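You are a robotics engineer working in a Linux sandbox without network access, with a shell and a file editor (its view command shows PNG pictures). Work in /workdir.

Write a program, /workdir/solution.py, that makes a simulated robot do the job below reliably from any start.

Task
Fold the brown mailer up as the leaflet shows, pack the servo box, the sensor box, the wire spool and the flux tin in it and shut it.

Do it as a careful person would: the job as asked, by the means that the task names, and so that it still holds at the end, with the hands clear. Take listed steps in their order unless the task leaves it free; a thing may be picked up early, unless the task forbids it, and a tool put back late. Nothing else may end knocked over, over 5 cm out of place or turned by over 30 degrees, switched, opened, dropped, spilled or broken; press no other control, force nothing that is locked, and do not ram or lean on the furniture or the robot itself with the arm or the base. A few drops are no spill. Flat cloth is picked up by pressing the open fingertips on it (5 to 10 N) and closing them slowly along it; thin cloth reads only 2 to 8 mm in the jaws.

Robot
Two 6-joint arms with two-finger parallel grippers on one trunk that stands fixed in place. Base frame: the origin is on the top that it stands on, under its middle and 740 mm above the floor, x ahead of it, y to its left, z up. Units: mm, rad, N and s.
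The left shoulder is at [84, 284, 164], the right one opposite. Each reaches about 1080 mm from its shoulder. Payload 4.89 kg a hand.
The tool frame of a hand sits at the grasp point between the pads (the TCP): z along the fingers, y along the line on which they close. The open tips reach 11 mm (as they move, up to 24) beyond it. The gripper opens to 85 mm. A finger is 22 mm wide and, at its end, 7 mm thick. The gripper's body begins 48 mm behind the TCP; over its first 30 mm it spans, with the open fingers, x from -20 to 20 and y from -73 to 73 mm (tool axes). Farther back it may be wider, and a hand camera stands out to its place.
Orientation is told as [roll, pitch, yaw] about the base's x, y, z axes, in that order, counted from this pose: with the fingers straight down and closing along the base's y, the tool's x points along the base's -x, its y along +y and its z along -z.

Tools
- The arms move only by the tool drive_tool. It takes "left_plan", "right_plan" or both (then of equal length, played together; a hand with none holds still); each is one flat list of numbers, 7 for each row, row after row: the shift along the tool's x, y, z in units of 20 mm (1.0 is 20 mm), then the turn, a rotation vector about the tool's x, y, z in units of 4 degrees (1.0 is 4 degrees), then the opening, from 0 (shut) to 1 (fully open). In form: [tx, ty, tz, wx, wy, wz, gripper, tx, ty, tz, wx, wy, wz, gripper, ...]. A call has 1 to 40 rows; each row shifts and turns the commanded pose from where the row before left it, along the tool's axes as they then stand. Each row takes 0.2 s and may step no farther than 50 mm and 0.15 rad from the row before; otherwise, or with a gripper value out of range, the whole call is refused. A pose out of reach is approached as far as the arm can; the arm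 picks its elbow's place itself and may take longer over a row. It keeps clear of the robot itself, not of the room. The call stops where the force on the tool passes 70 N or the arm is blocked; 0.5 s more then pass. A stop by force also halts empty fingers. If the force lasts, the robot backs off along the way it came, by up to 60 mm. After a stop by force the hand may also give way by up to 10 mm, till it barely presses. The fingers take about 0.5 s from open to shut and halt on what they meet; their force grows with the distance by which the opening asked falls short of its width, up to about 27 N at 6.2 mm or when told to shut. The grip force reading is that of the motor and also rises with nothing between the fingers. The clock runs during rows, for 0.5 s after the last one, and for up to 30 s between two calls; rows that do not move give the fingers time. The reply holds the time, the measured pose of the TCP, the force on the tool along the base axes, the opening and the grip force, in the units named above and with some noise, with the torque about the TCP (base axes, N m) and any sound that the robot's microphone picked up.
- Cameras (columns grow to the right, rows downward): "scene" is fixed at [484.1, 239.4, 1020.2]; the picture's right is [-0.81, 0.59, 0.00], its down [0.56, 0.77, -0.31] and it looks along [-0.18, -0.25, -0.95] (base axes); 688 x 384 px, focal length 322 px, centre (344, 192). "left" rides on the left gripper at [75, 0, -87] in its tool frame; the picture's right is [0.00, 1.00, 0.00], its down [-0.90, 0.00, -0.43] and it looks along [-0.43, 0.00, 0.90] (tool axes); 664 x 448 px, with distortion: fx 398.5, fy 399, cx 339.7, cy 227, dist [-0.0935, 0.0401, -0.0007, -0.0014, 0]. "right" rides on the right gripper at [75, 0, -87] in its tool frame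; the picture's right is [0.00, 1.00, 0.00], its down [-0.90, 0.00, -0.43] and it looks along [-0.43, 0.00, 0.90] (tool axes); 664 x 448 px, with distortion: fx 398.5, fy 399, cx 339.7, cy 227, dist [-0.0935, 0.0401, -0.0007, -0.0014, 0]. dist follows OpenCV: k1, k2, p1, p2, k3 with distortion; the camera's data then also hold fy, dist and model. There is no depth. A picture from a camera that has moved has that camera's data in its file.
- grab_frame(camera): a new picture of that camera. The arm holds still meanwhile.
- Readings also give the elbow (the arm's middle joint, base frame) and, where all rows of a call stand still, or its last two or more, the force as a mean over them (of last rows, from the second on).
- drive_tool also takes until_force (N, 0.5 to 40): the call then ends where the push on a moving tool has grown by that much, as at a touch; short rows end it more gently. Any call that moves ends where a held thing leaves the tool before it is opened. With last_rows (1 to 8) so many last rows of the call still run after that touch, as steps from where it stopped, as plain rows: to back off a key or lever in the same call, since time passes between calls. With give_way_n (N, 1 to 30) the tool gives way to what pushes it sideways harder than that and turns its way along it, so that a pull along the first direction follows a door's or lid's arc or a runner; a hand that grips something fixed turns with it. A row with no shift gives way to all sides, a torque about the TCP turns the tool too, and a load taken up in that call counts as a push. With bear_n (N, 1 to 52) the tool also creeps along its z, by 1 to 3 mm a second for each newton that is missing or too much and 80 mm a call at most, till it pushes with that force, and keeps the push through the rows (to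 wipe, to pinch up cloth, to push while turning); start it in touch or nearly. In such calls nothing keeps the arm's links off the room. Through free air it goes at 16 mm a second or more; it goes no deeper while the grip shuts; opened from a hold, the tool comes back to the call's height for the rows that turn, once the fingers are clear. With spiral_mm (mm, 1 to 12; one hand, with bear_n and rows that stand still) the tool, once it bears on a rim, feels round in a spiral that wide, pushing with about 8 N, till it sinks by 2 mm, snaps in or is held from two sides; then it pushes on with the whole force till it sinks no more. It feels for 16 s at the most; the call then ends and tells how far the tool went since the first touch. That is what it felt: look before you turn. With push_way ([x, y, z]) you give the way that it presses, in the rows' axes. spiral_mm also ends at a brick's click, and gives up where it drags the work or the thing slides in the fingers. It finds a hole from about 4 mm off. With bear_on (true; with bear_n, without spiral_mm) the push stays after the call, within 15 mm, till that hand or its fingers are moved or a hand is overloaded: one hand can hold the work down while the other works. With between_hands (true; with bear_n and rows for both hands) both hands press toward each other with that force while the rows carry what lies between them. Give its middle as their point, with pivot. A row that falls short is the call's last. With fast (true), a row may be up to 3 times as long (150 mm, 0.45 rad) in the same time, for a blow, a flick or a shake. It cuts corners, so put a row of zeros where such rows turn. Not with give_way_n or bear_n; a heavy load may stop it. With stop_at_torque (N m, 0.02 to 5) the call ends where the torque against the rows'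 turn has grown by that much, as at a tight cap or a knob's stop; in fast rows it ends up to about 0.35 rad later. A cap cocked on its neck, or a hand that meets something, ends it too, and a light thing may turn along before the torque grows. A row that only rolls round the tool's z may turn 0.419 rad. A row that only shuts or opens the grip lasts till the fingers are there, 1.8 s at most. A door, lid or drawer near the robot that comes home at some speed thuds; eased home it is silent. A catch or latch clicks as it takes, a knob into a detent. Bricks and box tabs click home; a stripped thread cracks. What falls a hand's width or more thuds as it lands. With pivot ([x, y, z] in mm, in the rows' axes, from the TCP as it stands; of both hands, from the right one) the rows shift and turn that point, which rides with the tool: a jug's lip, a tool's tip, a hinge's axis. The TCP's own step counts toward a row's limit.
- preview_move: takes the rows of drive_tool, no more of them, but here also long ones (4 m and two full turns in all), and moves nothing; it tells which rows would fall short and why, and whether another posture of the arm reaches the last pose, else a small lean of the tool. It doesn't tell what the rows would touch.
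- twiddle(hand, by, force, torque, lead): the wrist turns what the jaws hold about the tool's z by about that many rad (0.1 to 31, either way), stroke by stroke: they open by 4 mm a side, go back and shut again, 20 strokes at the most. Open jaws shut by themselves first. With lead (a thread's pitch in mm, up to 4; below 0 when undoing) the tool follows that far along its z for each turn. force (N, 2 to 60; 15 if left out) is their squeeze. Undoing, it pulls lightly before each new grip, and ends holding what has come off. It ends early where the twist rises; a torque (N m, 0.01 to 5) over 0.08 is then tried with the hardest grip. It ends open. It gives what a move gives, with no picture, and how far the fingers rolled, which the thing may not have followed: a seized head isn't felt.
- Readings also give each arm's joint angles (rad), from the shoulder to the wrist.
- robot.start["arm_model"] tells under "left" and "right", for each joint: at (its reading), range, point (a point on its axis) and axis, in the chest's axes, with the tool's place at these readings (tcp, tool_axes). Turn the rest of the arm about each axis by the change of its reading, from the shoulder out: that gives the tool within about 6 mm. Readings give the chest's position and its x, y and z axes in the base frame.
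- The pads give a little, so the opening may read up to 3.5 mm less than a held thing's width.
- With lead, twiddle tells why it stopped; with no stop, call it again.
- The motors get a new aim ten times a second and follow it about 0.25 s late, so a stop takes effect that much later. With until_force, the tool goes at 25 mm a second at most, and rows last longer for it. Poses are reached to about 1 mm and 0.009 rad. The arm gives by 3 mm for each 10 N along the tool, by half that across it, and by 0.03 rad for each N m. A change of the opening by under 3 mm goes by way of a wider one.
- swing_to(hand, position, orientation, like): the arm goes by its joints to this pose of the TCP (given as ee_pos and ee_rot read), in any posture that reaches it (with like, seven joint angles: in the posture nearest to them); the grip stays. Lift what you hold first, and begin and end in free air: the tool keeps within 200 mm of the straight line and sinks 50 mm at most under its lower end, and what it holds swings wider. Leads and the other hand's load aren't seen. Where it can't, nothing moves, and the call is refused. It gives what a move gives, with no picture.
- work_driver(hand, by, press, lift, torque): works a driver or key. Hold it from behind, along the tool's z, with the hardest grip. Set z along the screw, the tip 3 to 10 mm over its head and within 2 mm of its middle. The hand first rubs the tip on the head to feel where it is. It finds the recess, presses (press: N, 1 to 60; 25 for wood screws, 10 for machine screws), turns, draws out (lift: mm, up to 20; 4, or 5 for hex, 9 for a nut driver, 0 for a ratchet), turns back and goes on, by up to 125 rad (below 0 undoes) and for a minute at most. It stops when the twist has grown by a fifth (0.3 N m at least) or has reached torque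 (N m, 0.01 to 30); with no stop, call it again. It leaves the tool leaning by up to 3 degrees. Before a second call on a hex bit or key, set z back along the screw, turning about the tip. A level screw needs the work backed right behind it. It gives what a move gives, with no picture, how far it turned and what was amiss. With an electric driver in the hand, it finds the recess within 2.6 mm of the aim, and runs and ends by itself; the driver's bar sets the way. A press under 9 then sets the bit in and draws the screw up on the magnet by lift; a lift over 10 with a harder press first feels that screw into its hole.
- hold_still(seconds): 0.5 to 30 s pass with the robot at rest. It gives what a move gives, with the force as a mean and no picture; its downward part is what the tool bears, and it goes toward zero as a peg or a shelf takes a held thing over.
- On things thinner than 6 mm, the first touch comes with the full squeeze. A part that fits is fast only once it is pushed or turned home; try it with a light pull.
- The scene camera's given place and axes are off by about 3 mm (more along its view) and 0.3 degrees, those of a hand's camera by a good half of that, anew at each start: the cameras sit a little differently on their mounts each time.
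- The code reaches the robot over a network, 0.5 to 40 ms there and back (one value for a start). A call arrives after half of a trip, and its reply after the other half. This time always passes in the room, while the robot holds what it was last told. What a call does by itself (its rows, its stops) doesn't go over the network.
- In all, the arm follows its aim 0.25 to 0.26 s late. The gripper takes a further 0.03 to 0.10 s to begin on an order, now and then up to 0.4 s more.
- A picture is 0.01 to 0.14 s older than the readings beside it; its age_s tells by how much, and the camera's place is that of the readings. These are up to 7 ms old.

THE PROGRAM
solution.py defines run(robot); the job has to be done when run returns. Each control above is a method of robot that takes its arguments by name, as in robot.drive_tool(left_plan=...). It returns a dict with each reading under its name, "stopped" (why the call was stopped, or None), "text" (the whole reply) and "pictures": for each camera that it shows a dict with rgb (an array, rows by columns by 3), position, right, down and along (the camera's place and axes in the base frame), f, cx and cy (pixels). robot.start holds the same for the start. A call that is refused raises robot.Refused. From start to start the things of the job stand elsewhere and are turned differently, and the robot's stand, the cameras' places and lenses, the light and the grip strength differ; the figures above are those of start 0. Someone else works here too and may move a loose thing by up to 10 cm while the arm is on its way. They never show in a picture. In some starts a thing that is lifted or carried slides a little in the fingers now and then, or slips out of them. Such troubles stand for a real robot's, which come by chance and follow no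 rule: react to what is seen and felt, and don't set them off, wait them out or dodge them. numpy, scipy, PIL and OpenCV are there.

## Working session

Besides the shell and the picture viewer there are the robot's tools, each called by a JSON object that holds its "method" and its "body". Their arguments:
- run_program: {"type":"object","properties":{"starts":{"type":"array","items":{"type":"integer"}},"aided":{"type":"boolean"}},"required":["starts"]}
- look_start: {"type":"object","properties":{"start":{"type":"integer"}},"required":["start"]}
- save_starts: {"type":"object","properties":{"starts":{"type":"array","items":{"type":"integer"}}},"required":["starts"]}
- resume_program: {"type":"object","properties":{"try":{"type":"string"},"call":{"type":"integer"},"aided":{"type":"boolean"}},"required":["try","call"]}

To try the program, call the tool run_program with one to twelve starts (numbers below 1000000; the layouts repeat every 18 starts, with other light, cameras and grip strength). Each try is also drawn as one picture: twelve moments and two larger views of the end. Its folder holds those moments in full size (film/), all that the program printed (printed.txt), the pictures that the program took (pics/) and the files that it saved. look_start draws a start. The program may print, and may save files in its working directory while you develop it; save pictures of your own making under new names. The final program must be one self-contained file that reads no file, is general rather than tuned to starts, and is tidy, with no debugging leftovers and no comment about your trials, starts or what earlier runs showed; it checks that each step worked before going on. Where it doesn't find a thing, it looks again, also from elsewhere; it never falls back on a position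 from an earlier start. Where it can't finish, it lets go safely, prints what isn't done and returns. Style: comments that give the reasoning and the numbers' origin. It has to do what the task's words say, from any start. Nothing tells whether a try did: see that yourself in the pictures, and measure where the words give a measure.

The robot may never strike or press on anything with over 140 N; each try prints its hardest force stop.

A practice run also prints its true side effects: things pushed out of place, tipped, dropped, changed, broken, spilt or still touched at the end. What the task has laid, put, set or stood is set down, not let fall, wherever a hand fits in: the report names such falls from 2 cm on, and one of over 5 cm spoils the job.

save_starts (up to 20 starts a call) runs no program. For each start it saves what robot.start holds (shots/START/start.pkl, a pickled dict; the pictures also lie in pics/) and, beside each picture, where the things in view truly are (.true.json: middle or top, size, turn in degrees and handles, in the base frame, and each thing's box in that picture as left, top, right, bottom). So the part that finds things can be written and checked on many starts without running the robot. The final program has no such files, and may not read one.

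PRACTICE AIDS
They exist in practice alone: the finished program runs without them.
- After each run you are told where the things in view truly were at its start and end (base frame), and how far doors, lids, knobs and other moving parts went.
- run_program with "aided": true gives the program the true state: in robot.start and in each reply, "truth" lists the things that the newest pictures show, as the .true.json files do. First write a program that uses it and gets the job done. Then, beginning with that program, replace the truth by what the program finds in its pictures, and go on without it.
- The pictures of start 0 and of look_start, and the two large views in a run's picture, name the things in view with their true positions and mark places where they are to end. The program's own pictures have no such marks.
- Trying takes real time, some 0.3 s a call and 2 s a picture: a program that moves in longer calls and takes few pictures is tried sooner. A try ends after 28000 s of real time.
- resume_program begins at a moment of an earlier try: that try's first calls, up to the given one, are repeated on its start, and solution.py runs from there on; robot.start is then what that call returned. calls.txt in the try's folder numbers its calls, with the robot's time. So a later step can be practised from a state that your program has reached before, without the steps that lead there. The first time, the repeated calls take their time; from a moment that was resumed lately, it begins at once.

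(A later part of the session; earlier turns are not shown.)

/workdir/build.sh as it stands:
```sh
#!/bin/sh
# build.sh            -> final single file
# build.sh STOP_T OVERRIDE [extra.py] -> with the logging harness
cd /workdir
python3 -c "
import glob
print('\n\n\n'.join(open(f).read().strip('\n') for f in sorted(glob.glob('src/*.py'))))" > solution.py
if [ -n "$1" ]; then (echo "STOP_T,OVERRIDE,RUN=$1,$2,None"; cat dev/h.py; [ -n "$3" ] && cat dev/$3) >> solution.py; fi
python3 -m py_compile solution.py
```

```bash
cd /workdir && tail -20 solution.py && sed -n 1,105p src/50_robot.py && ls runs | tail -5
```

```text
    print('END cpu %.0f real %.0f'%(time.process_time(),time.time()-t0),os.getpid(),os.cpu_count())
    pickle.dump(recs,open('recs.pkl','wb'))
def RUN(robot):
    rng=np.random.default_rng(int(abs(robot.start['right_ee_pos'][2])*10)); which={int(rng.integers(0,2)),int(rng.integers(2,4))}
    old=Worker.stow
    def stow(b,h,m,t):
        i=b.things.index(t)
        if i in which:
            which.discard(i); p,R=m.poses(b.mailer)[0]; b.travel(h,p,R,0)
            y=-WALL_Y+rng.choice([-1,1])*rng.uniform(5,12); q=b.mailer.origin+b.mailer.axes@[t.spot[0],y,0]; q[2]=p[2]
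            b.travel(h,q,R,0); b.arms.drive(h,[],70,rest=5); raise Trouble('INJECT slip')
        return old(b,h,m,t)
    Worker.stow=stow
    old2=Job.recover
    def recover(b,tr,n):
        old2(b,tr,n)
        for t in b.things:
            if t.lifted and t.name in robot.T: T=robot.T[t.name]; print('(TRUE',t.name,b.mailer.from_base(np.array(T['centre'])),T.get('tilt'),'face',t.faces.index(t.face),')')
    Job.recover=recover
    _run(robot)

# ---------------------------------------------------------------------------- driving
SHORTFALL = 15.0  # mm by which a hand may miss its aim


def extent(poses):
    """How far some poses lead from the first one, in mm; a turn counts as at 100 mm from its axis."""
    (p, R), (places, axes) = poses[0], map(np.array, zip(*poses))
    return (length(places - p) + 100 * Rotation.from_matrix(R.T @ axes).magnitude()).max()


class Arms:
    """The robot's controls in terms of poses in the base frame.

    drive_tool's rows step on from the pose last commanded, not from the measured one, so
    that pose is kept here; its distance from the measured one is what loads a contact."""

    def __init__(self, robot):
        self.robot, self.reply, self.clicks = robot, robot.start, 0
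        self.carrying = None  # the hand that has one of the things to pack
        self.trail = {hand: collections.deque(maxlen=30) for hand in HANDS}  # the postures passed in travel
        self.aim = {hand: self.pose(hand) for hand in HANDS}
        self.opening = {hand: min(self.width(hand), FULL_OPENING) for hand in HANDS}

    def pose(self, hand):
        R = Rotation.from_euler("xyz", self.reply[hand + "_ee_rot"]).as_matrix() @ TOOL_DOWN
        return np.array(self.reply[hand + "_ee_pos"], float), R

    def joints(self, hand):
        return np.delete(self.reply[hand + "_joint angles"], 2)  # the third of the seven is a dummy

    def width(self, hand):
        return self.reply[hand + "_gripper_width"]

    def force(self, hand):
        return np.array(self.reply.get(hand + "_mean force", self.reply[hand + "_force"]), float)

    def balls(self, hand):
        p, R, links = forward_kinematics(hand, self.joints(hand))
        grip, radii = place_gripper(p, R, min(self.width(hand), FULL_OPENING))
        return np.vstack([grip, links]), np.r_[radii, LINK_RADII]

    def drive(self, hand, poses, opening=None, step=45.0, rest=0, **options):
        """Go through the poses in straight lines, in rows of at most step mm, then stand
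        for so many rows. Returns whether a touch that was asked for ended the move."""
        if opening is not None:
            self.opening[hand] = float(np.clip(opening, 0, FULL_OPENING))
        aims = self._row_aims(self.aim[hand], poses, step)
        aims += [aims[-1] if aims else self.aim[hand]] * rest
        while aims:
            batch = aims[:40]
            # An arm that is driven on against the robot's own body may swing into another posture, right through the room.
            count = self._rows_in_reach(hand, batch)
            if count < len(batch):
                if self.drive(hand, batch[:max(count - 1, 0)], step=1.01 * step, **options):
                    return True
                raise Cramped(f"the {hand} arm would fall short on its way")
            self.reply = self.robot.drive_tool(**self._plan(hand, batch), **options)
            self.aim[hand], stopped = batch[-1], self.reply["stopped"]
            self.clicks += self.reply["text"].count("click")
            # A leaning tool gives by up to 0.5 mm for each newton.
            if not stopped and length(self.pose(hand)[0] - self.aim[hand][0]) < SHORTFALL + 0.5 * length(self.force(hand)):
                aims = aims[40:]
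                continue
            other, other_aim = OTHER[hand], self.aim[OTHER[hand]]
            self.aim.update({h: self.pose(h) for h in (HANDS if stopped else [hand])})
            touched = stopped and "as much as was asked" in stopped
            harmless = stopped and "left the tool" in stopped and not self.carrying
            # A stop makes both arms settle where they are, which takes the push off a holding hand.
            if (touched or harmless) and length(other_aim[0] - self.aim[other][0]) > 2:
                self.drive(other, [other_aim], step=3)
            if touched:
                return True
            if not harmless:
                raise Trouble(f"the {hand} arm was stopped: {stopped}") if stopped else Cramped(f"the {hand} arm fell short")
            # Card that springs off the fingers is taken for a dropped thing: go on from there.
            row = re.search(r"row (\d+)", stopped)
            aims = self._row_aims(self.aim[hand], aims[(int(row[1]) if row else len(batch)) - 1:], max(step, 8))
        return False

    def _plan(self, hand, aims):
        rows, grip = [], self.opening[hand] / FULL_OPENING
        for (p, R), (q, Q) in zip([self.aim[hand]] + aims, aims):
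            rows += [*(R.T @ (q - p) / 20), *(Rotation.from_matrix(R.T @ Q).as_rotvec(degrees=True) / 4), grip]
        return {hand + "_plan": [float(x) for x in rows]}

    def _rows_in_reach(self, hand, aims):
        """How many of some aims the robot says that the arm can follow. A slight lapse does not count."""
        if extent([self.aim[hand]] + aims) < SHORTFALL:
            return len(aims)
        text = self.robot.preview_move(**self._plan(hand, aims))["text"]
        listed, miss = re.search(r"fall short: row ([\d, ]+)", text), re.search(r"short by ([\d.]+) mm", text)
        rows = [int(row) - 1 for row in re.findall(r"\d+", listed[1])] if listed else []
        slight = not rows or (miss and float(miss[1]) + extent(aims[rows[0]:rows[-1] + 1]) < SHORTFALL)
        return len(aims) if slight else rows[0]

    def vet(self, hand, poses):
        """Ask the robot beforehand, so that no move is broken off halfway."""
        if "fall short" in self.robot.preview_move(**self._plan(hand, poses))["text"]:
            raise Cramped(f"the {hand} arm would fall short")

    @staticmethod
    def _row_aims(start, poses, step):
        aims = [start]
        for q, Q in poses:
065_start2
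065_start5
065_start7
066_start2
067_start2
```

{"method": "run_program", "body": {"starts": [126,128,129,131,134,136,139,142], "aided": true}}

```text
start 126: the program ran to its end; ended at 1406 s after 1032 calls; force stops 0; side effects: none; picture: runs/068_start126/film.png
truly, at the start (base frame, mm): brown mailer middle [306.0, -88.0, 2.0], turned 73.0 degrees; servo box middle [228.0, 219.0, 17.0], turned 17.0 degrees; sensor box middle [289.0, 351.0, 17.0], turned 7.0 degrees; wire spool middle [315.0, 239.0, 17.0], turned 13.0 degrees; flux tin middle [201.0, 331.0, 17.0], turned 33.0 degrees; packing board middle [258.0, 287.0, 4.0], turned 13.0 degrees; brown mailer right front ear middle [420.0, -3.0, 2.0], turned to -0.0 degrees (shut 90.0, open 0.0); brown mailer right wall top middle [351.0, 60.0, 2.0], turned to 0.0 degrees (shut 90.0, open 0.0); brown mailer right outer wall middle [342.0, 29.0, 2.0], turned to -0.0 degrees (shut 90.0, open 0.0); brown mailer right inner wall middle [361.0, 91.0, 2.0], turned to 0.0 degrees (shut 90.0, open 0.0); brown mailer front wall middle [387.0, -113.0, 2.0], turned to 0.0 degrees (shut 90.0, open 0.0); brown mailer right back ear middle [259.0, 47.0, 2.0], turned to 0.0 degrees (shut 90.0, open 0.0); brown mailer right lid wing middle [173.0, 61.0, 2.0], turned to 0.0 degrees (shut 90.0, open 0.0); brown mailer back wall middle [224.0, -62.0, 2.0], turned to -0.0 degrees (shut 90.0, open 0.0); brown mailer left front ear middle [352.0, -222.0, 2.0], turned to -0.0 degrees (shut 90.0, open 0.0); brown mailer left outer wall middle [269.0, -205.0, 2.0], turned to -0.0 degrees (shut 90.0, open 0.0)
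truly, at the end (base frame, mm): brown mailer middle [258.0, -91.0, 2.0], turned 75.0 degrees; brown mailer lid middle [255.0, -90.0, 57.0], turned to 93.4 degrees (shut 90.0, open 0.0); brown mailer right wall top middle [281.0, -3.0, 60.0], turned to 89.6 degrees (shut 90.0, open 0.0); brown mailer left wall top middle [235.0, -178.0, 60.0], turned to 89.6 degrees (shut 90.0, open 0.0); brown mailer front wall middle [312.0, -105.0, 30.0], turned to 90.0 degrees (shut 90.0, open 0.0); brown mailer tuck flap middle [309.0, -104.0, 29.0], turned to 85.9 degrees (shut 90.0, open 0.0); brown mailer right lid wing middle [276.0, -13.0, 36.0], turned to 95.4 degrees (shut 90.0, open 0.0); brown mailer back wall middle [203.0, -76.0, 31.0], turned to 89.0 degrees (shut 90.0, open 0.0); brown mailer left lid wing middle [234.0, -168.0, 36.0], turned to 92.1 degrees (shut 90.0, open 0.0); brown mailer right inner wall middle [280.0, -7.0, 31.0], turned to 89.7 degrees (shut 90.0, open 0.0); brown mailer left inner wall middle [236.0, -174.0, 31.0], turned to 89.7 degrees (shut 90.0, open 0.0); brown mailer right outer wall middle [282.0, 0.0, 31.0], turned to 89.5 degrees (shut 90.0, open 0.0); brown mailer left outer wall middle [234.0, -181.0, 31.0], turned to 89.5 degrees (shut 90.0, open 0.0); brown mailer right back ear middle [250.0, 5.0, 30.0], turned to 89.5 degrees (shut 90.0, open 0.0); brown mailer left back ear middle [204.0, -169.0, 30.0], turned to 89.5 degrees (shut 90.0, open 0.0)
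truly, parts that move: brown mailer right front ear turns from 90 (shut) to 0 (open) degrees: -0 at the start, -27.9 to 150.2 on the way, 89.5 at the end; brown mailer right wall top turns from 90 (shut) to 0 (open) degrees: 0 at the start, -0.1 to 99.1 on the way, 89.6 at the end; brown mailer right outer wall turns from 90 (shut) to 0 (open) degrees: -0 at the start, -1.5 to 90.4 on the way, 89.5 at the end; brown mailer right inner wall turns from 90 (shut) to 0 (open) degrees: 0 at the start, 0 to 110.1 on the way, 89.7 at the end; brown mailer front wall turns from 90 (shut) to 0 (open) degrees: 0 at the start, 0 to 146.7 on the way, 90 at the end; brown mailer right back ear turns from 90 (shut) to 0 (open) degrees: 0 at the start, -11.3 to 148.2 on the way, 89.5 at the end; brown mailer right lid wing turns from 90 (shut) to 0 (open) degrees: 0 at the start, 0 to 160.4 on the way, 95.4 at the end; brown mailer back wall turns from 90 (shut) to 0 (open) degrees: -0 at the start, -0.1 to 140.3 on the way, 89 at the end

start 128: the program ran to its end; ended at 1102 s after 809 calls; force stops 0; side effects: wire spool was dropped, not set down; wire spool was let fall 10 cm into its place; picture: runs/068_start128/film.png
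truly, at the start (base frame, mm): brown mailer middle [323.0, -148.0, 2.0], turned 96.0 degrees; brown mailer inside top [319.0, -148.0, 3.0], turned 96.0 degrees; sensor box middle [282.0, 203.0, 17.0], turned -105.0 degrees; brown mailer right front ear middle [395.0, -26.0, 2.0], turned to -0.0 degrees (shut 90.0, open 0.0); brown mailer front wall middle [408.0, -140.0, 2.0], turned to -0.0 degrees (shut 90.0, open 0.0); packing board middle [234.0, 256.0, 4.0], turned -99.0 degrees; brown mailer left front ear middle [418.0, -254.0, 2.0], turned to -0.0 degrees (shut 90.0, open 0.0); brown mailer right outer wall middle [311.0, -26.0, 2.0], turned to -0.0 degrees (shut 90.0, open 0.0); brown mailer right wall top middle [308.0, 6.0, 2.0], turned to 0.0 degrees (shut 90.0, open 0.0); brown mailer right inner wall middle [305.0, 38.0, 2.0], turned to 0.0 degrees (shut 90.0, open 0.0); brown mailer left outer wall middle [335.0, -270.0, 2.0], turned to -0.0 degrees (shut 90.0, open 0.0)
truly, at the end (base frame, mm): brown mailer middle [321.0, -61.0, 2.0], turned -60.0 degrees; servo box middle [305.0, -70.0, 12.0], turned 122.0 degrees; brown mailer inside top [324.0, -59.0, 3.0], turned -60.0 degrees; sensor box middle [342.0, -45.0, 12.0], turned -60.0 degrees; wire spool middle [263.0, -33.0, 12.0], turned -123.0 degrees; flux tin middle [296.0, 292.0, 17.0], turned -79.0 degrees; brown mailer tuck flap middle [416.0, -6.0, 183.0], turned to 24.7 degrees (shut 90.0, open 0.0); brown mailer right lid wing middle [446.0, -108.0, 109.0], turned to 0.2 degrees (shut 90.0, open 0.0); brown mailer right wall top middle [366.0, -139.0, 59.0], turned to 93.4 degrees (shut 90.0, open 0.0); brown mailer left lid wing middle [342.0, 71.0, 109.0], turned to 0.1 degrees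 (shut 90.0, open 0.0); brown mailer lid middle [394.0, -19.0, 108.0], turned to -24.0 degrees (shut 90.0, open 0.0); brown mailer right front ear middle [339.0, -155.0, 29.0], turned to 89.5 degrees (shut 90.0, open 0.0); brown mailer right outer wall middle [368.0, -142.0, 31.0], turned to 89.5 degrees (shut 90.0, open 0.0); brown mailer right inner wall middle [364.0, -136.0, 31.0], turned to 85.8 degrees (shut 90.0, open 0.0); brown mailer left wall top middle [276.0, 17.0, 59.0], turned to 92.8 degrees (shut 90.0, open 0.0); brown mailer front wall middle [272.0, -89.0, 30.0], turned to 90.7 degrees (shut 90.0, open 0.0)
truly, parts that move: brown mailer right front ear turns from 90 (shut) to 0 (open) degrees: -0 at the start, -25.4 to 149.2 on the way, 89.5 at the end; brown mailer front wall turns from 90 (shut) to 0 (open) degrees: -0 at the start, -0 to 145.5 on the way, 90.7 at the end; brown mailer left front ear turns from 90 (shut) to 0 (open) degrees: -0 at the start, -25.4 to 151.4 on the way, 89.5 at the end; brown mailer right outer wall turns from 90 (shut) to 0 (open) degrees: -0 at the start, -0 to 90.2 on the way, 89.5 at the end; brown mailer right wall top turns from 90 (shut) to 0 (open) degrees: 0 at the start, 0 to 98.7 on the way, 93.4 at the end; brown mailer right inner wall turns from 90 (shut) to 0 (open) degrees: 0 at the start, 0 to 99.2 on the way, 85.8 at the end; brown mailer left outer wall turns from 90 (shut) to 0 (open) degrees: -0 at the start, -0 to 90.3 on the way, 89.5 at the end; brown mailer right back ear turns from 90 (shut) to 0 (open) degrees: 0 at the start, -10.6 to 148.3 on the way, 89.5 at the end

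start 129: the program ran to its end; ended at 1391 s after 1069 calls; force stops 0; side effects: sensor box was dropped, not set down; sensor box was let fall 8 cm into its place; picture: runs/068_start129/film.png
truly, at the start (base frame, mm): brown mailer middle [302.0, -85.0, 2.0], turned 120.0 degrees; servo box middle [269.0, 204.0, 17.0], turned 36.0 degrees; brown mailer inside top [298.0, -87.0, 3.0], turned 120.0 degrees; sensor box middle [284.0, 349.0, 17.0], turned 26.0 degrees; wire spool middle [345.0, 252.0, 17.0], turned 32.0 degrees; flux tin middle [208.0, 301.0, 17.0], turned 52.0 degrees; brown mailer left front ear middle [432.0, -142.0, 2.0], turned to -0.0 degrees (shut 90.0, open 0.0); brown mailer front wall middle [375.0, -42.0, 2.0], turned to 0.0 degrees (shut 90.0, open 0.0); packing board middle [275.0, 279.0, 4.0], turned 32.0 degrees; brown mailer left outer wall middle [363.0, -191.0, 2.0], turned to -0.0 degrees (shut 90.0, open 0.0); brown mailer right front ear middle [317.0, 57.0, 2.0], turned to -0.0 degrees (shut 90.0, open 0.0); brown mailer left wall top middle [379.0, -219.0, 2.0], turned to 0.0 degrees (shut 90.0, open 0.0); brown mailer left inner wall middle [395.0, -246.0, 2.0], turned to 0.0 degrees (shut 90.0, open 0.0); brown mailer right outer wall middle [240.0, 21.0, 2.0], turned to -0.0 degrees (shut 90.0, open 0.0); brown mailer left back ear middle [287.0, -226.0, 2.0], turned to 0.0 degrees (shut 90.0, open 0.0); brown mailer right wall top middle [224.0, 49.0, 2.0], turned to 0.0 degrees (shut 90.0, open 0.0)
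truly, at the end (base frame, mm): brown mailer left wall top middle [279.0, -207.0, 60.0], turned to 90.2 degrees (shut 90.0, open 0.0); brown mailer left lid wing middle [278.0, -197.0, 36.0], turned to 95.5 degrees (shut 90.0, open 0.0); brown mailer left outer wall middle [279.0, -211.0, 31.0], turned to 89.5 degrees (shut 90.0, open 0.0); brown mailer left inner wall middle [279.0, -203.0, 31.0], turned to 89.1 degrees (shut 90.0, open 0.0); brown mailer lid middle [272.0, -117.0, 57.0], turned to 91.1 degrees (shut 90.0, open 0.0); brown mailer right wall top middle [266.0, -27.0, 60.0], turned to 90.1 degrees (shut 90.0, open 0.0); brown mailer back wall middle [217.0, -121.0, 31.0], turned to 91.3 degrees (shut 90.0, open 0.0); brown mailer tuck flap middle [326.0, -113.0, 29.0], turned to 88.4 degrees (shut 90.0, open 0.0); brown mailer front wall middle [329.0, -113.0, 30.0], turned to 89.0 degrees (shut 90.0, open 0.0); brown mailer right lid wing middle [266.0, -36.0, 36.0], turned to 92.4 degrees (shut 90.0, open 0.0); brown mailer right inner wall middle [266.0, -31.0, 31.0], turned to 89.2 degrees (shut 90.0, open 0.0); brown mailer right outer wall middle [266.0, -24.0, 31.0], turned to 89.5 degrees (shut 90.0, open 0.0); mailer leaflet middle [-181.0, -122.0, 133.0], turned 97.0 degrees
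truly, parts that move: brown mailer left front ear turns from 90 (shut) to 0 (open) degrees: -0 at the start, -29.4 to 151.5 on the way, 90 at the end; brown mailer front wall turns from 90 (shut) to 0 (open) degrees: 0 at the start, 0 to 147.3 on the way, 89 at the end; brown mailer left outer wall turns from 90 (shut) to 0 (open) degrees: -0 at the start, -0 to 90.4 on the way, 89.5 at the end; brown mailer right front ear turns from 90 (shut) to 0 (open) degrees: -0 at the start, -29.4 to 149.8 on the way, 89.5 at the end; brown mailer left wall top turns from 90 (shut) to 0 (open) degrees: 0 at the start, 0 to 98.8 on the way, 90.2 at the end; brown mailer left inner wall turns from 90 (shut) to 0 (open) degrees: 0 at the start, 0 to 107.9 on the way, 89.1 at the end; brown mailer right outer wall turns from 90 (shut) to 0 (open) degrees: -0 at the start, -0 to 90.4 on the way, 89.5 at the end; brown mailer left back ear turns from 90 (shut) to 0 (open) degrees: 0 at the start, -12.8 to 149.4 on the way, 90 at the end

start 131: the program ran to its end; ended at 1318 s after 954 calls; force stops 0; side effects: wire spool was dropped, not set down; wire spool was let fall 10 cm into its place; picture: runs/068_start131/film.png
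truly, at the start (base frame, mm): brown mailer middle [302.0, -85.0, 2.0], turned 62.0 degrees; servo box middle [219.0, 314.0, 17.0], turned -6.0 degrees; brown mailer inside top [298.0, -83.0, 3.0], turned 62.0 degrees; sensor box middle [327.0, 413.0, 17.0], turned -16.0 degrees; wire spool middle [307.0, 299.0, 17.0], turned -10.0 degrees; flux tin middle [238.0, 428.0, 17.0], turned 10.0 degrees; packing board middle [273.0, 366.0, 4.0], turned -10.0 degrees; brown mailer right wall top middle [375.0, 51.0, 2.0], turned to 0.0 degrees (shut 90.0, open 0.0); brown mailer right outer wall middle [360.0, 23.0, 2.0], turned to -0.0 degrees (shut 90.0, open 0.0); brown mailer right inner wall middle [390.0, 79.0, 2.0], turned to 0.0 degrees (shut 90.0, open 0.0); brown mailer right front ear middle [430.0, -24.0, 2.0], turned to -0.0 degrees (shut 90.0, open 0.0); brown mailer right back ear middle [282.0, 56.0, 2.0], turned to 0.0 degrees (shut 90.0, open 0.0); brown mailer front wall middle [377.0, -126.0, 2.0], turned to 0.0 degrees (shut 90.0, open 0.0); brown mailer back wall middle [226.0, -45.0, 2.0], turned to -0.0 degrees (shut 90.0, open 0.0); brown mailer right lid wing middle [201.0, 86.0, 2.0], turned to 0.0 degrees (shut 90.0, open 0.0); brown mailer lid middle [153.0, -5.0, 2.0], turned to -0.0 degrees (shut 90.0, open 0.0)
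truly, at the end (base frame, mm): brown mailer middle [254.0, 63.0, 2.0], turned 64.0 degrees; brown mailer right wall top middle [293.0, 144.0, 59.0], turned to 92.1 degrees (shut 90.0, open 0.0); brown mailer lid middle [249.0, 66.0, 57.0], turned to 95.9 degrees (shut 90.0, open 0.0); brown mailer right lid wing middle [284.0, 138.0, 36.0], turned to 95.0 degrees (shut 90.0, open 0.0); brown mailer right inner wall middle [292.0, 141.0, 31.0], turned to 87.2 degrees (shut 90.0, open 0.0); brown mailer right outer wall middle [295.0, 147.0, 31.0], turned to 89.5 degrees (shut 90.0, open 0.0); brown mailer left wall top middle [214.0, -18.0, 59.0], turned to 92.5 degrees (shut 90.0, open 0.0); brown mailer right back ear middle [263.0, 159.0, 31.0], turned to 89.5 degrees (shut 90.0, open 0.0); brown mailer tuck flap middle [300.0, 41.0, 29.0], turned to 83.1 degrees (shut 90.0, open 0.0); brown mailer front wall middle [305.0, 39.0, 30.0], turned to 89.9 degrees (shut 90.0, open 0.0); brown mailer back wall middle [201.0, 89.0, 31.0], turned to 86.4 degrees (shut 90.0, open 0.0); brown mailer left outer wall middle [213.0, -21.0, 31.0], turned to 89.5 degrees (shut 90.0, open 0.0); brown mailer left lid wing middle [214.0, -7.0, 36.0], turned to 93.8 degrees (shut 90.0, open 0.0); brown mailer left inner wall middle [216.0, -14.0, 31.0], turned to 86.8 degrees (shut 90.0, open 0.0); brown mailer left back ear middle [184.0, -3.0, 31.0], turned to 89.5 degrees (shut 90.0, open 0.0); packing board middle [273.0, 366.0, 4.0], turned -10.0 degrees
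truly, parts that move: brown mailer right wall top turns from 90 (shut) to 0 (open) degrees: 0 at the start, -0.1 to 99 on the way, 92.1 at the end; brown mailer right outer wall turns from 90 (shut) to 0 (open) degrees: -0 at the start, -0 to 90.4 on the way, 89.5 at the end; brown mailer right inner wall turns from 90 (shut) to 0 (open) degrees: 0 at the start, -0.1 to 108.9 on the way, 87.2 at the end; brown mailer right front ear turns from 90 (shut) to 0 (open) degrees: -0 at the start, -33.9 to 148.6 on the way, 89.5 at the end; brown mailer right back ear turns from 90 (shut) to 0 (open) degrees: 0 at the start, -13 to 149.4 on the way, 89.5 at the end; brown mailer front wall turns from 90 (shut) to 0 (open) degrees: 0 at the start, 0 to 148.3 on the way, 89.9 at the end; brown mailer back wall turns from 90 (shut) to 0 (open) degrees: -0 at the start, -0.1 to 141.1 on the way, 86.4 at the end; brown mailer right lid wing turns from 90 (shut) to 0 (open) degrees: 0 at the start, 0 to 159.7 on the way, 95 at the end

start 134: the program ran to its end; ended at 1434 s after 1043 calls; force stops 0; side effects: none; picture: runs/068_start134/film.png
truly, at the start (base frame, mm): brown mailer middle [13.0, -237.0, 2.0], turned 5.0 degrees; servo box middle [397.0, -625.0, 17.0], turned 28.0 degrees; brown mailer inside top [13.0, -233.0, 3.0], turned 5.0 degrees; sensor box middle [433.0, -483.0, 17.0], turned 18.0 degrees; wire spool middle [479.0, -589.0, 17.0], turned 24.0 degrees; flux tin middle [351.0, -520.0, 17.0], turned 44.0 degrees; mailer leaflet middle [367.0, 27.0, 133.0], turned -37.0 degrees; packing board middle [414.0, -552.0, 4.0], turned 24.0 degrees; brown mailer right inner wall middle [199.0, -222.0, 2.0], turned to 0.0 degrees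 (shut 90.0, open 0.0); brown mailer right wall top middle [167.0, -224.0, 2.0], turned to 0.0 degrees (shut 90.0, open 0.0)
truly, at the end (base frame, mm): brown mailer middle [523.0, -311.0, 2.0], turned -23.0 degrees; brown mailer lid middle [523.0, -309.0, 57.0], turned to 92.2 degrees (shut 90.0, open 0.0); brown mailer left wall top middle [439.0, -276.0, 59.0], turned to 91.1 degrees (shut 90.0, open 0.0); brown mailer right wall top middle [606.0, -345.0, 59.0], turned to 92.3 degrees (shut 90.0, open 0.0); brown mailer front wall middle [501.0, -363.0, 30.0], turned to 90.2 degrees (shut 90.0, open 0.0); brown mailer tuck flap middle [502.0, -360.0, 29.0], turned to 87.3 degrees (shut 90.0, open 0.0); brown mailer left lid wing middle [449.0, -279.0, 36.0], turned to 94.4 degrees (shut 90.0, open 0.0); brown mailer right lid wing middle [598.0, -340.0, 36.0], turned to 93.6 degrees (shut 90.0, open 0.0); brown mailer left inner wall middle [443.0, -278.0, 31.0], turned to 88.2 degrees (shut 90.0, open 0.0); brown mailer left outer wall middle [436.0, -275.0, 31.0], turned to 89.5 degrees (shut 90.0, open 0.0); brown mailer right inner wall middle [603.0, -344.0, 31.0], turned to 87.0 degrees (shut 90.0, open 0.0); brown mailer back wall middle [544.0, -259.0, 31.0], turned to 90.2 degrees (shut 90.0, open 0.0); brown mailer right outer wall middle [609.0, -347.0, 31.0], turned to 89.5 degrees (shut 90.0, open 0.0); packing board middle [414.0, -552.0, 4.0], turned 24.0 degrees; mailer leaflet middle [367.0, 27.0, 133.0], turned -37.0 degrees
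truly, parts that move: brown mailer right inner wall turns from 90 (shut) to 0 (open) degrees: 0 at the start, 0 to 109.8 on the way, 87 at the end; brown mailer right wall top turns from 90 (shut) to 0 (open) degrees: 0 at the start, 0 to 99 on the way, 92.3 at the end; brown mailer right lid wing turns from 90 (shut) to 0 (open) degrees: 0 at the start, 0 to 157.2 on the way, 93.6 at the end; brown mailer right back ear turns from 90 (shut) to 0 (open) degrees: 0 at the start, -13.2 to 146.5 on the way, 89.5 at the end; brown mailer lid turns from 90 (shut) to 0 (open) degrees: -0 at the start, -49.2 to 92.3 on the way, 92.2 at the end; brown mailer back wall turns from 90 (shut) to 0 (open) degrees: -0 at the start, -0.1 to 141.2 on the way, 90.2 at the end; brown mailer right outer wall turns from 90 (shut) to 0 (open) degrees: -0 at the start, -0 to 90.4 on the way, 89.5 at the end; brown mailer tuck flap turns from 90 (shut) to 0 (open) degrees: -0 at the start, -0 to 119.4 on the way, 87.3 at the end

start 136: the program ran to its end; ended at 2069 s after 1382 calls; force stops 0; side effects: wire spool was dropped, not set down; wire spool was let fall 9 cm into its place; picture: runs/068_start136/film.png
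truly, at the start (base frame, mm): brown mailer middle [21.0, -196.0, 2.0], turned -24.0 degrees; servo box middle [506.0, -485.0, 17.0], turned 91.0 degrees; brown mailer inside top [22.0, -192.0, 3.0], turned -24.0 degrees; sensor box middle [397.0, -389.0, 17.0], turned 81.0 degrees; wire spool middle [512.0, -395.0, 17.0], turned 87.0 degrees; flux tin middle [391.0, -479.0, 17.0], turned 107.0 degrees; mailer leaflet middle [341.0, 66.0, 133.0], turned -41.0 degrees; packing board middle [449.0, -437.0, 4.0], turned 87.0 degrees; brown mailer right lid wing middle [184.0, -81.0, 2.0], turned to 0.0 degrees (shut 90.0, open 0.0); brown mailer right back ear middle [160.0, -165.0, 2.0], turned to 0.0 degrees (shut 90.0, open 0.0); brown mailer right inner wall middle [192.0, -271.0, 2.0], turned to 0.0 degrees (shut 90.0, open 0.0)
truly, at the end (base frame, mm): brown mailer middle [603.0, -231.0, 2.0], turned -92.0 degrees; servo box middle [583.0, -227.0, 12.0], turned 87.0 degrees; brown mailer inside top [607.0, -231.0, 3.0], turned -92.0 degrees; sensor box middle [627.0, -234.0, 12.0], turned 87.0 degrees; wire spool middle [644.0, -162.0, 22.0], turned 177.0 degrees; flux tin middle [391.0, -479.0, 17.0], turned 107.0 degrees; mailer leaflet middle [341.0, 66.0, 133.0], turned -41.0 degrees
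truly, parts that move: brown mailer right lid wing turns from 90 (shut) to 0 (open) degrees: 0 at the start, 0 to 1.3 on the way, 1.3 at the end; brown mailer right back ear turns from 90 (shut) to 0 (open) degrees: 0 at the start, -13.4 to 147.6 on the way, 89.4 at the end; brown mailer right inner wall turns from 90 (shut) to 0 (open) degrees: 0 at the start, 0 to 107.7 on the way, 91.8 at the end; brown mailer tuck flap turns from 90 (shut) to 0 (open) degrees: -0 at the start, -0 to 56.1 on the way, 23.6 at the end; brown mailer lid turns from 90 (shut) to 0 (open) degrees: -0 at the start, -44.4 to 13.4 on the way, -11.2 at the end; brown mailer back wall turns from 90 (shut) to 0 (open) degrees: -0 at the start, -0 to 141.3 on the way, 84.4 at the end; brown mailer left back ear turns from 90 (shut) to 0 (open) degrees: 0 at the start, -13.4 to 149.7 on the way, 89.4 at the end; brown mailer right wall top turns from 90 (shut) to 0 (open) degrees: 0 at the start, 0 to 99 on the way, 87.5 at the end

start 139: the program ran to its end; ended at 1441 s after 1013 calls; force stops 1, the hardest at 77 N; side effects: sensor box was dropped, not set down; sensor box was let fall 9 cm into its place; picture: runs/068_start139/film.png
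truly, at the start (base frame, mm): brown mailer middle [62.0, -210.0, 2.0], turned -40.0 degrees; servo box middle [382.0, -408.0, 17.0], turned -97.0 degrees; brown mailer inside top [65.0, -207.0, 3.0], turned -40.0 degrees; sensor box middle [477.0, -519.0, 17.0], turned -107.0 degrees; wire spool middle [364.0, -497.0, 17.0], turned -101.0 degrees; flux tin middle [494.0, -431.0, 17.0], turned -81.0 degrees; mailer leaflet middle [400.0, 14.0, 133.0], turned -58.0 degrees; brown mailer right lid wing middle [250.0, -145.0, 2.0], turned to 0.0 degrees (shut 90.0, open 0.0); brown mailer tuck flap middle [222.0, -18.0, 2.0], turned to -0.0 degrees (shut 90.0, open 0.0); brown mailer right back ear middle [204.0, -218.0, 2.0], turned to 0.0 degrees (shut 90.0, open 0.0); brown mailer lid middle [170.0, -79.0, 2.0], turned to -0.0 degrees (shut 90.0, open 0.0)
truly, at the end (base frame, mm): brown mailer middle [237.0, -105.0, 2.0], turned -64.0 degrees; brown mailer inside top [241.0, -103.0, 3.0], turned -64.0 degrees; brown mailer left wall top middle [197.0, -24.0, 60.0], turned to 89.0 degrees (shut 90.0, open 0.0); brown mailer lid middle [241.0, -103.0, 57.0], turned to 95.2 degrees (shut 90.0, open 0.0); brown mailer left lid wing middle [206.0, -31.0, 36.0], turned to 95.0 degrees (shut 90.0, open 0.0); brown mailer left outer wall middle [196.0, -21.0, 31.0], turned to 89.5 degrees (shut 90.0, open 0.0); brown mailer left back ear middle [227.0, -9.0, 30.0], turned to 89.5 degrees (shut 90.0, open 0.0); brown mailer tuck flap middle [191.0, -128.0, 29.0], turned to 83.9 degrees (shut 90.0, open 0.0); brown mailer front wall middle [187.0, -130.0, 30.0], turned to 89.5 degrees (shut 90.0, open 0.0); brown mailer back wall middle [289.0, -79.0, 31.0], turned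 to 87.2 degrees (shut 90.0, open 0.0); brown mailer right wall top middle [278.0, -186.0, 59.0], turned to 93.0 degrees (shut 90.0, open 0.0); mailer leaflet middle [400.0, 14.0, 133.0], turned -58.0 degrees; brown mailer right lid wing middle [277.0, -175.0, 36.0], turned to 93.8 degrees (shut 90.0, open 0.0); brown mailer right inner wall middle [276.0, -182.0, 31.0], turned to 86.3 degrees (shut 90.0, open 0.0); brown mailer right outer wall middle [279.0, -188.0, 31.0], turned to 89.5 degrees (shut 90.0, open 0.0); brown mailer right back ear middle [307.0, -171.0, 30.0], turned to 89.5 degrees (shut 90.0, open 0.0)
truly, parts that move: brown mailer right lid wing turns from 90 (shut) to 0 (open) degrees: 0 at the start, 0 to 157.4 on the way, 93.8 at the end; brown mailer tuck flap turns from 90 (shut) to 0 (open) degrees: -0 at the start, -0 to 111.8 on the way, 83.9 at the end; brown mailer right back ear turns from 90 (shut) to 0 (open) degrees: 0 at the start, -12.6 to 149.8 on the way, 89.5 at the end; brown mailer lid turns from 90 (shut) to 0 (open) degrees: -0 at the start, -44.7 to 95.2 on the way, 95.2 at the end; brown mailer right inner wall turns from 90 (shut) to 0 (open) degrees: 0 at the start, 0 to 110.6 on the way, 86.3 at the end; brown mailer back wall turns from 90 (shut) to 0 (open) degrees: -0 at the start, -0.1 to 140.9 on the way, 87.2 at the end; brown mailer left lid wing turns from 90 (shut) to 0 (open) degrees: 0 at the start, 0 to 159.5 on the way, 95 at the end; brown mailer left back ear turns from 90 (shut) to 0 (open) degrees: 0 at the start, -12.6 to 152.6 on the way, 89.5 at the end

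start 142: the program ran to its end; ended at 1716 s after 1279 calls; force stops 1, the hardest at 70 N; side effects: none; picture: runs/068_start142/film.png
truly, at the start (base frame, mm): brown mailer middle [149.0, -39.0, 2.0], turned -96.0 degrees; servo box middle [196.0, -413.0, 17.0], turned -25.0 degrees; brown mailer inside top [153.0, -40.0, 3.0], turned -96.0 degrees; sensor box middle [330.0, -356.0, 17.0], turned -35.0 degrees; wire spool middle [275.0, -456.0, 17.0], turned -29.0 degrees; flux tin middle [252.0, -312.0, 17.0], turned -9.0 degrees; mailer leaflet middle [527.0, 122.0, 133.0], turned -86.0 degrees; brown mailer tuck flap middle [397.0, -67.0, 2.0], turned to -0.0 degrees (shut 90.0, open 0.0); brown mailer left lid wing middle [330.0, 44.0, 2.0], turned to 0.0 degrees (shut 90.0, open 0.0); brown mailer lid middle [317.0, -58.0, 2.0], turned to -0.0 degrees (shut 90.0, open 0.0); packing board middle [264.0, -382.0, 4.0], turned -29.0 degrees; brown mailer right lid wing middle [307.0, -161.0, 2.0], turned to 0.0 degrees (shut 90.0, open 0.0); brown mailer back wall middle [234.0, -49.0, 2.0], turned to -0.0 degrees (shut 90.0, open 0.0); brown mailer left back ear middle [245.0, 65.0, 2.0], turned to 0.0 degrees (shut 90.0, open 0.0); brown mailer right back ear middle [220.0, -163.0, 2.0], turned to 0.0 degrees (shut 90.0, open 0.0); brown mailer left outer wall middle [163.0, 82.0, 2.0], turned to -0.0 degrees (shut 90.0, open 0.0)
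truly, at the end (base frame, mm): brown mailer middle [272.0, -100.0, 2.0], turned -44.0 degrees; brown mailer left wall top middle [207.0, -37.0, 59.0], turned to 92.4 degrees (shut 90.0, open 0.0); brown mailer lid middle [276.0, -95.0, 57.0], turned to 97.3 degrees (shut 90.0, open 0.0); brown mailer left lid wing middle [219.0, -39.0, 36.0], turned to 94.3 degrees (shut 90.0, open 0.0); brown mailer left back ear middle [231.0, -13.0, 31.0], turned to 89.5 degrees (shut 90.0, open 0.0); brown mailer left outer wall middle [205.0, -34.0, 31.0], turned to 89.5 degrees (shut 90.0, open 0.0); brown mailer left inner wall middle [210.0, -39.0, 31.0], turned to 86.8 degrees (shut 90.0, open 0.0); brown mailer left front ear middle [185.0, -59.0, 29.0], turned to 89.5 degrees (shut 90.0, open 0.0); brown mailer back wall middle [313.0, -58.0, 31.0], turned to 85.1 degrees (shut 90.0, open 0.0); brown mailer tuck flap middle [236.0, -136.0, 29.0], turned to 81.6 degrees (shut 90.0, open 0.0); brown mailer front wall middle [232.0, -140.0, 30.0], turned to 90.1 degrees (shut 90.0, open 0.0); brown mailer right wall top middle [336.0, -163.0, 60.0], turned to 89.6 degrees (shut 90.0, open 0.0); brown mailer right lid wing middle [334.0, -151.0, 36.0], turned to 94.8 degrees (shut 90.0, open 0.0); brown mailer right back ear middle [360.0, -139.0, 31.0], turned to 89.4 degrees (shut 90.0, open 0.0); brown mailer right inner wall middle [334.0, -160.0, 31.0], turned to 89.7 degrees (shut 90.0, open 0.0); brown mailer right outer wall middle [339.0, -165.0, 31.0], turned to 89.5 degrees (shut 90.0, open 0.0)
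truly, parts that move: brown mailer tuck flap turns from 90 (shut) to 0 (open) degrees: -0 at the start, -0 to 107.2 on the way, 81.6 at the end; brown mailer left lid wing turns from 90 (shut) to 0 (open) degrees: 0 at the start, 0 to 158.6 on the way, 94.3 at the end; brown mailer lid turns from 90 (shut) to 0 (open) degrees: -0 at the start, -49.2 to 97.3 on the way, 97.3 at the end; brown mailer right lid wing turns from 90 (shut) to 0 (open) degrees: 0 at the start, 0 to 159.4 on the way, 94.8 at the end; brown mailer back wall turns from 90 (shut) to 0 (open) degrees: -0 at the start, -0.1 to 140.4 on the way, 85.1 at the end; brown mailer left back ear turns from 90 (shut) to 0 (open) degrees: 0 at the start, -11.7 to 151.4 on the way, 89.5 at the end; brown mailer right back ear turns from 90 (shut) to 0 (open) degrees: 0 at the start, -11.7 to 149.1 on the way, 89.4 at the end; brown mailer left outer wall turns from 90 (shut) to 0 (open) degrees: -0 at the start, -0 to 90.3 on the way, 89.5 at the end
```

```bash
cd /workdir; ./build.sh; for s in 126 128 129 131 134 136 139 142; do echo "== $s"; grep "\] (\|PREVIEW\|Not fin\|CRASH\|Error\|END\|\] pack" runs/068_start$s/log.txt | cut -c1-210 | head -34; done; tail -22 runs/068_start128/log.txt | cut -c1-200
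```

```text
== 126
[69 t113] (the mailer does not look as it did)
[139 t204]     PREVIEW right hand would fall short: row 6, 7, 8, 9, 10, 16 (row 6: the arm would meet the other arm; short by 16.0 mm and 0.052 rad; another posture of the arm reaches the last pose)
[141 t205] (the right arm would fall short on its way)
[424 t620]     PREVIEW left hand would fall short: row 4 (row 4: the arm would meet the other arm; short by 3.0 mm and 0.035 rad; no clear posture reaches the last pose from here; it does with the tool turned b
[641 t931] pack the servo box
[659 t953] (INJECT slip)
[659 t953] (TRUE servo box [  10.3 -100.3   13. ] 166 face 0 )
[693 t985] pack the sensor box
[719 t1010] pack the wire spool
[735 t1026] (INJECT slip)
[735 t1026] (TRUE wire spool [-53.4 -75.5   9. ] 0 face 0 )
[788 t1081] pack the flux tin
[1032 t1406] END cpu 60 real 969 10564 2
== 128
[531 t757] pack the servo box
[560 t789]   brought out [178.6 310.2  84.3] [209.  288.8 103.5] ('right', (180, 15, np.float64(36.0)), np.float64(56.0))
[584 t817] pack the sensor box
[600 t833] (INJECT slip)
[600 t833] (TRUE sensor box [  1.7 -95.1   9. ] 180 face 0 )
[644 t887] pack the wire spool
[664 t910] (INJECT slip)
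[664 t910] (TRUE wire spool [-52.3 -28.1  12. ] 180 face 0 )
[685 t935] (a finger came down on the wire spool)
[694 t944] (TRUE wire spool [-50.5 -12.5  12. ] 180 face 1 )
[700 t950] (no hand can take the wire spool into the box)
[700 t950] (TRUE wire spool [-50.4 -28.3  12. ] 180 face 1 )
[706 t958] (no hand can take the wire spool into the box)
[710 t961] (TRUE wire spool [-50.5 -28.5  12. ] 180 face 1 )
[716 t968] (no hand can take the wire spool into the box)
[716 t968] (TRUE wire spool [-50.3 -28.7  12. ] 180 face 1 )
[750 t1006] (the mailer cannot be made out)
[765 t1026] (TRUE wire spool [142.2 296.4 411. ] 179 face 1 )
[767 t1031] (there is no free spot for the wire spool)
[771 t1044] (TRUE wire spool [142.3 295.4 500. ] 179 face 1 )
[771 t1044] (there is no free spot for the wire spool)
[777 t1062] (TRUE wire spool [142.2 296.4 589. ] 179 face 1 )
[777 t1062] (there is no free spot for the wire spool)
[781 t1074] (TRUE wire spool [143.3 295.5 680. ] 179 face 1 )
[791 t1088] (no hand gets to where it could look)
[796 t1092] (no hand gets to where it could look)
[800 t1095] (no hand gets to where it could look)
[805 t1099] Not finished: the wire spool does not get to its place.
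[809 t1102] END cpu 78 real 807 10560 2
== 129
[15 t17]     PREVIEW left hand would fall short: row 10 (row 10: the arm would meet the other arm; short by 17.0 mm and 0.087 rad; another posture of the arm reaches the last pose)
[64 t92] (the mailer does not look as it did)
[528 t749] pack the servo box
[552 t775] pack the sensor box
[576 t800]   brought out [284.1 348.9 205.8] [293.9 325.9 201.3] ('left', (90, 30, 50), 70)
[594 t821] (INJECT slip)
[594 t821] (TRUE sensor box [ 1.  -8.1 30. ] 180 face 0 )
[621 t849] (the sensor box does not show where it was)
[626 t856] (TRUE sensor box [  3.6 -10.8  30. ] 180 face 0 )
[635 t866] (the sensor box does not show where it was)
[635 t866] (TRUE sensor box [ 3.3 -9.4 30. ] 180 face 0 )
[646 t876] (the sensor box does not show where it was)
[651 t883] (TRUE sensor box [ 3.5 -9.4 30. ] 180 face 0 )
[666 t900] (the sensor box does not show where it was)
[666 t900] (TRUE sensor box [ 3.2 -9.3 30. ] 180 face 0 )
[719 t956] pack the wire spool
[737 t973] (INJECT slip)
[737 t973] (TRUE wire spool [ -53.5 -117.4    9. ] 0 face 0 )
[759 t1002] (the wire spool is not in the fingers)
[768 t1012] (TRUE wire spool [ -24.9 -191.1    9. ] 0 face 0 )
[819 t1064] pack the flux tin
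[843 t1087]   brought out [206.  301.2   0. ] [318.  266.4 -14.7] ('left', (160, -30, 39), 59)
[1069 t1391] END cpu 54 real 935 10599 2
== 131
[534 t799] pack the servo box
[562 t826] pack the sensor box
[589 t853]   brought out [327.6 415.2 -15.6] [284.8 374.   23.7] ('right', (-90, 15, 50), 70)
[605 t868] (INJECT slip)
[605 t868] (TRUE sensor box [  0.4 -63.1 120. ] 1 face 0 )
[642 t900] pack the wire spool
[662 t925] (INJECT slip)
[662 t925] (TRUE wire spool [-53.1 -11.3  12. ] 180 face 0 )
[678 t943] (no hand can take the wire spool into the box)
[683 t952] (TRUE wire spool [-55.  -16.3  12. ] 180 face 1 )
[689 t959] (no hand can take the wire spool into the box)
[689 t959] (TRUE wire spool [-54.1 -13.3  12. ] 180 face 1 )
[695 t967] (no hand can take the wire spool into the box)
[699 t971] (TRUE wire spool [-53.8 -13.5  12. ] 180 face 1 )
[705 t978] (no hand can take the wire spool into the box)
[705 t978] (TRUE wire spool [-53.9 -13.7  12. ] 180 face 1 )
[711 t986] (no hand can take the wire spool into the box)
[715 t990] (TRUE wire spool [-54.  -13.4  12. ] 180 face 1 )
[721 t998] pack the flux tin
[954 t1318] END cpu 48 real 884 10584 2
== 134
[617 t910] pack the servo box
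[663 t970] pack the sensor box
[676 t985] (the right arm has no free way)
[676 t985] (TRUE sensor box [  0.7  23.3 120. ] 1 face 0 )
[716 t1028] pack the wire spool
[740 t1052]   brought out [ 480.5 -588.2    0. ] [ 419.5 -583.9  -37. ] ('right', (100, 15, 38), 58)
[756 t1067] (INJECT slip)
[756 t1067] (TRUE wire spool [-53.1 -97.8   9. ] 180 face 0 )
[792 t1105] pack the flux tin
[1043 t1434] END cpu 75 real 1035 10604 2
== 136
[603 t928] pack the servo box
[621 t951] (INJECT slip)
[621 t951] (TRUE servo box [   8.6 -102.4    9. ] 180 face 0 )
[659 t993] pack the sensor box
[677 t1010] (the right arm has no free way)
[677 t1010] (TRUE sensor box [-201.8    6.1  299. ] 25 face 0 )
[746 t1084] pack the wire spool
[781 t1126] (INJECT slip)
[781 t1126] (TRUE wire spool [-73.8  38.8  22. ] 90 face 0 )
[832 t1201] (the wire spool was not found)
[837 t1209] (TRUE wire spool [-71.6  40.5  22. ] 90 face 0 )
[886 t1280] (the wire spool was not found)
[886 t1280] (TRUE wire spool [-71.4  40.5  22. ] 90 face 0 )
[938 t1361] (the wire spool was not found)
[945 t1378] (TRUE wire spool [-71.1  40.   22. ] 90 face 0 )
[995 t1452] (the wire spool was not found)
[995 t1452] (TRUE wire spool [-70.9  39.9  22. ] 90 face 0 )
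[1047 t1533] (the wire spool was not found)
[1054 t1550] (TRUE wire spool [-71.1  40.2  22. ] 90 face 0 )
[1103 t1620] (the wire spool was not found)
[1103 t1620] (TRUE wire spool [-71.1  40.3  22. ] 90 face 0 )
[1155 t1702] (the wire spool was not found)
[1162 t1718] (TRUE wire spool [-71.2  40.1  22. ] 90 face 0 )
[1212 t1793] (the wire spool was not found)
[1212 t1793] (TRUE wire spool [-71.   40.3  22. ] 90 face 0 )
[1265 t1877] (the wire spool was not found)
[1272 t1894] (TRUE wire spool [-70.9  40.1  22. ] 90 face 0 )
[1322 t1968] (the wire spool was not found)
[1322 t1968] (TRUE wire spool [-71.   40.1  22. ] 90 face 0 )
[1375 t2052] (the wire spool was not found)
[1382 t2069] (TRUE wire spool [-70.9  40.2  22. ] 90 face 0 )
[1382 t2069] Not finished: the wire spool does not get to its place.
[1382 t2069] END cpu 94 real 1290 10608 2
== 139
[476 t753]     PREVIEW left hand would fall short: row 4 (row 4: the arm would meet the robot's body; short by 11.0 mm and 0.0 rad; no clear posture reaches the last pose from here; it does with the tool turned
[552 t855] (the mailer does not look as it did)
[576 t886] (the right arm was stopped: stopped in row 4 (right hand): the force on the tool passed its limit at 77 N (the readings are from after the stop); the commanded pose is now the measured one)
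[643 t978] pack the servo box
[673 t1007] pack the sensor box
[689 t1025] (INJECT slip)
[689 t1025] (TRUE sensor box [ 0.2 22.3 12. ] 180 face 0 )
[725 t1064] pack the wire spool
[743 t1083] (INJECT slip)
[743 t1083] (TRUE wire spool [ -51.9 -109.4    9. ] 180 face 0 )
[782 t1129] pack the flux tin
[787 t1134] (the flux tin does not show where it was)
[1013 t1441] END cpu 55 real 1003 10572 2
== 142
[276 t415] (the left arm was stopped: stopped in row 22 (right hand): the force on the tool passed its limit at 70 N (the readings are from after the stop); the commanded pose is now the measured one)
[497 t733] (the mailer does not look as it did)
[649 t942] pack the servo box
[652 t945] (no hand gets at the servo box)
[661 t952] (no hand gets at the servo box)
[700 t1001]     PREVIEW left hand would fall short: row 6, 7 (row 6: the arm would meet the robot's body; short by 3.0 mm and 0.0 rad; no clear posture reaches the last pose from here; it does with the tool tur
[717 t1018]   brought out [ 194.6 -412.2  -25.8] [ 136.9 -242.1  -58.5] ('left', (-90, -45, 52), 72)
[743 t1049] pack the sensor box
[759 t1070] (INJECT slip)
[759 t1070] (TRUE sensor box [  -1.  -105.6    9. ] 180 face 0 )
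[771 t1086] (the sensor box does not show where it was)
[780 t1098] (TRUE sensor box [  -2.4 -105.4    9. ] 180 face 0 )
[830 t1157]   brought out [ 532.4 -125.9  -27. ] [ 668.6 -146.2  -27. ] ('right', (90, -45, 50), 70)
[858 t1192] pack the wire spool
[882 t1220]   brought out [ 274.9 -455.1    0. ] [ 350.2 -341.7   26.7] ('right', (220, -30, 38), 58)
[898 t1237] (INJECT slip)
[898 t1237] (TRUE wire spool [-54.5 -78.4   9. ] 180 face 0 )
[930 t1278] (no hand gets at the wire spool)
[935 t1286] (TRUE wire spool [179.6  19.5   9. ] 180 face 1 )
[962 t1319] (no hand gets at the wire spool)
[962 t1319] (TRUE wire spool [-63.3 126.5   9. ] 180 face 1 )
[971 t1325] (no hand gets at the wire spool)
[976 t1334] (TRUE wire spool [-66.9 128.3   9. ] 180 face 1 )
[985 t1345] (no hand gets at the wire spool)
[985 t1345] (TRUE wire spool [-68.4 127.1   9. ] 180 face 1 )
[1037 t1411]   brought out [420.5  39.1  26.7] [350.1  93.6 142.9] ('right', (340, -45, 38), 58)
[1063 t1440] pack the flux tin
[1279 t1716] END cpu 106 real 1204 10556 2
[746 t1001]       judge [741, 745] right match 1.00 stray 0.00 sig [10. 10.  4.] [] 2.8s
[750 t1006]       judge [741, 745, 749] right match 0.02 stray 0.89 sig [5.7 5.4 2.5] [] 1.9s
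[750 t1006]     LOOK FAILED the mailer cannot be made out
[750 t1006] (the mailer cannot be made out)
[765 t1026] (TRUE wire spool [142.2 296.4 411. ] 179 face 1 )
[767 t1031] (there is no free spot for the wire spool)
[771 t1044] (TRUE wire spool [142.3 295.4 500. ] 179 face 1 )
[771 t1044] (there is no free spot for the wire spool)
[777 t1062] (TRUE wire spool [142.2 296.4 589. ] 179 face 1 )
[777 t1062] (there is no free spot for the wire spool)
[781 t1074] (TRUE wire spool [143.3 295.5 680. ] 179 face 1 )
[791 t1088]     things 791 left wire [ 0.9 -0.8  0.  -3. ]
[791 t1088]     LOOK FAILED no hand gets to where it could look
[791 t1088] (no hand gets to where it could look)
[796 t1092]     LOOK FAILED no hand gets to where it could look
[796 t1092] (no hand gets to where it could look)
[800 t1095]     LOOK FAILED no hand gets to where it could look
[800 t1095] (no hand gets to where it could look)
[805 t1099] Not finished: the wire spool does not get to its place.
[805 t1099] Not packed: wire spool, flux tin
[805 t1099] The mailer is not known to be shut.
[809 t1102] END cpu 78 real 807 10560 2
```

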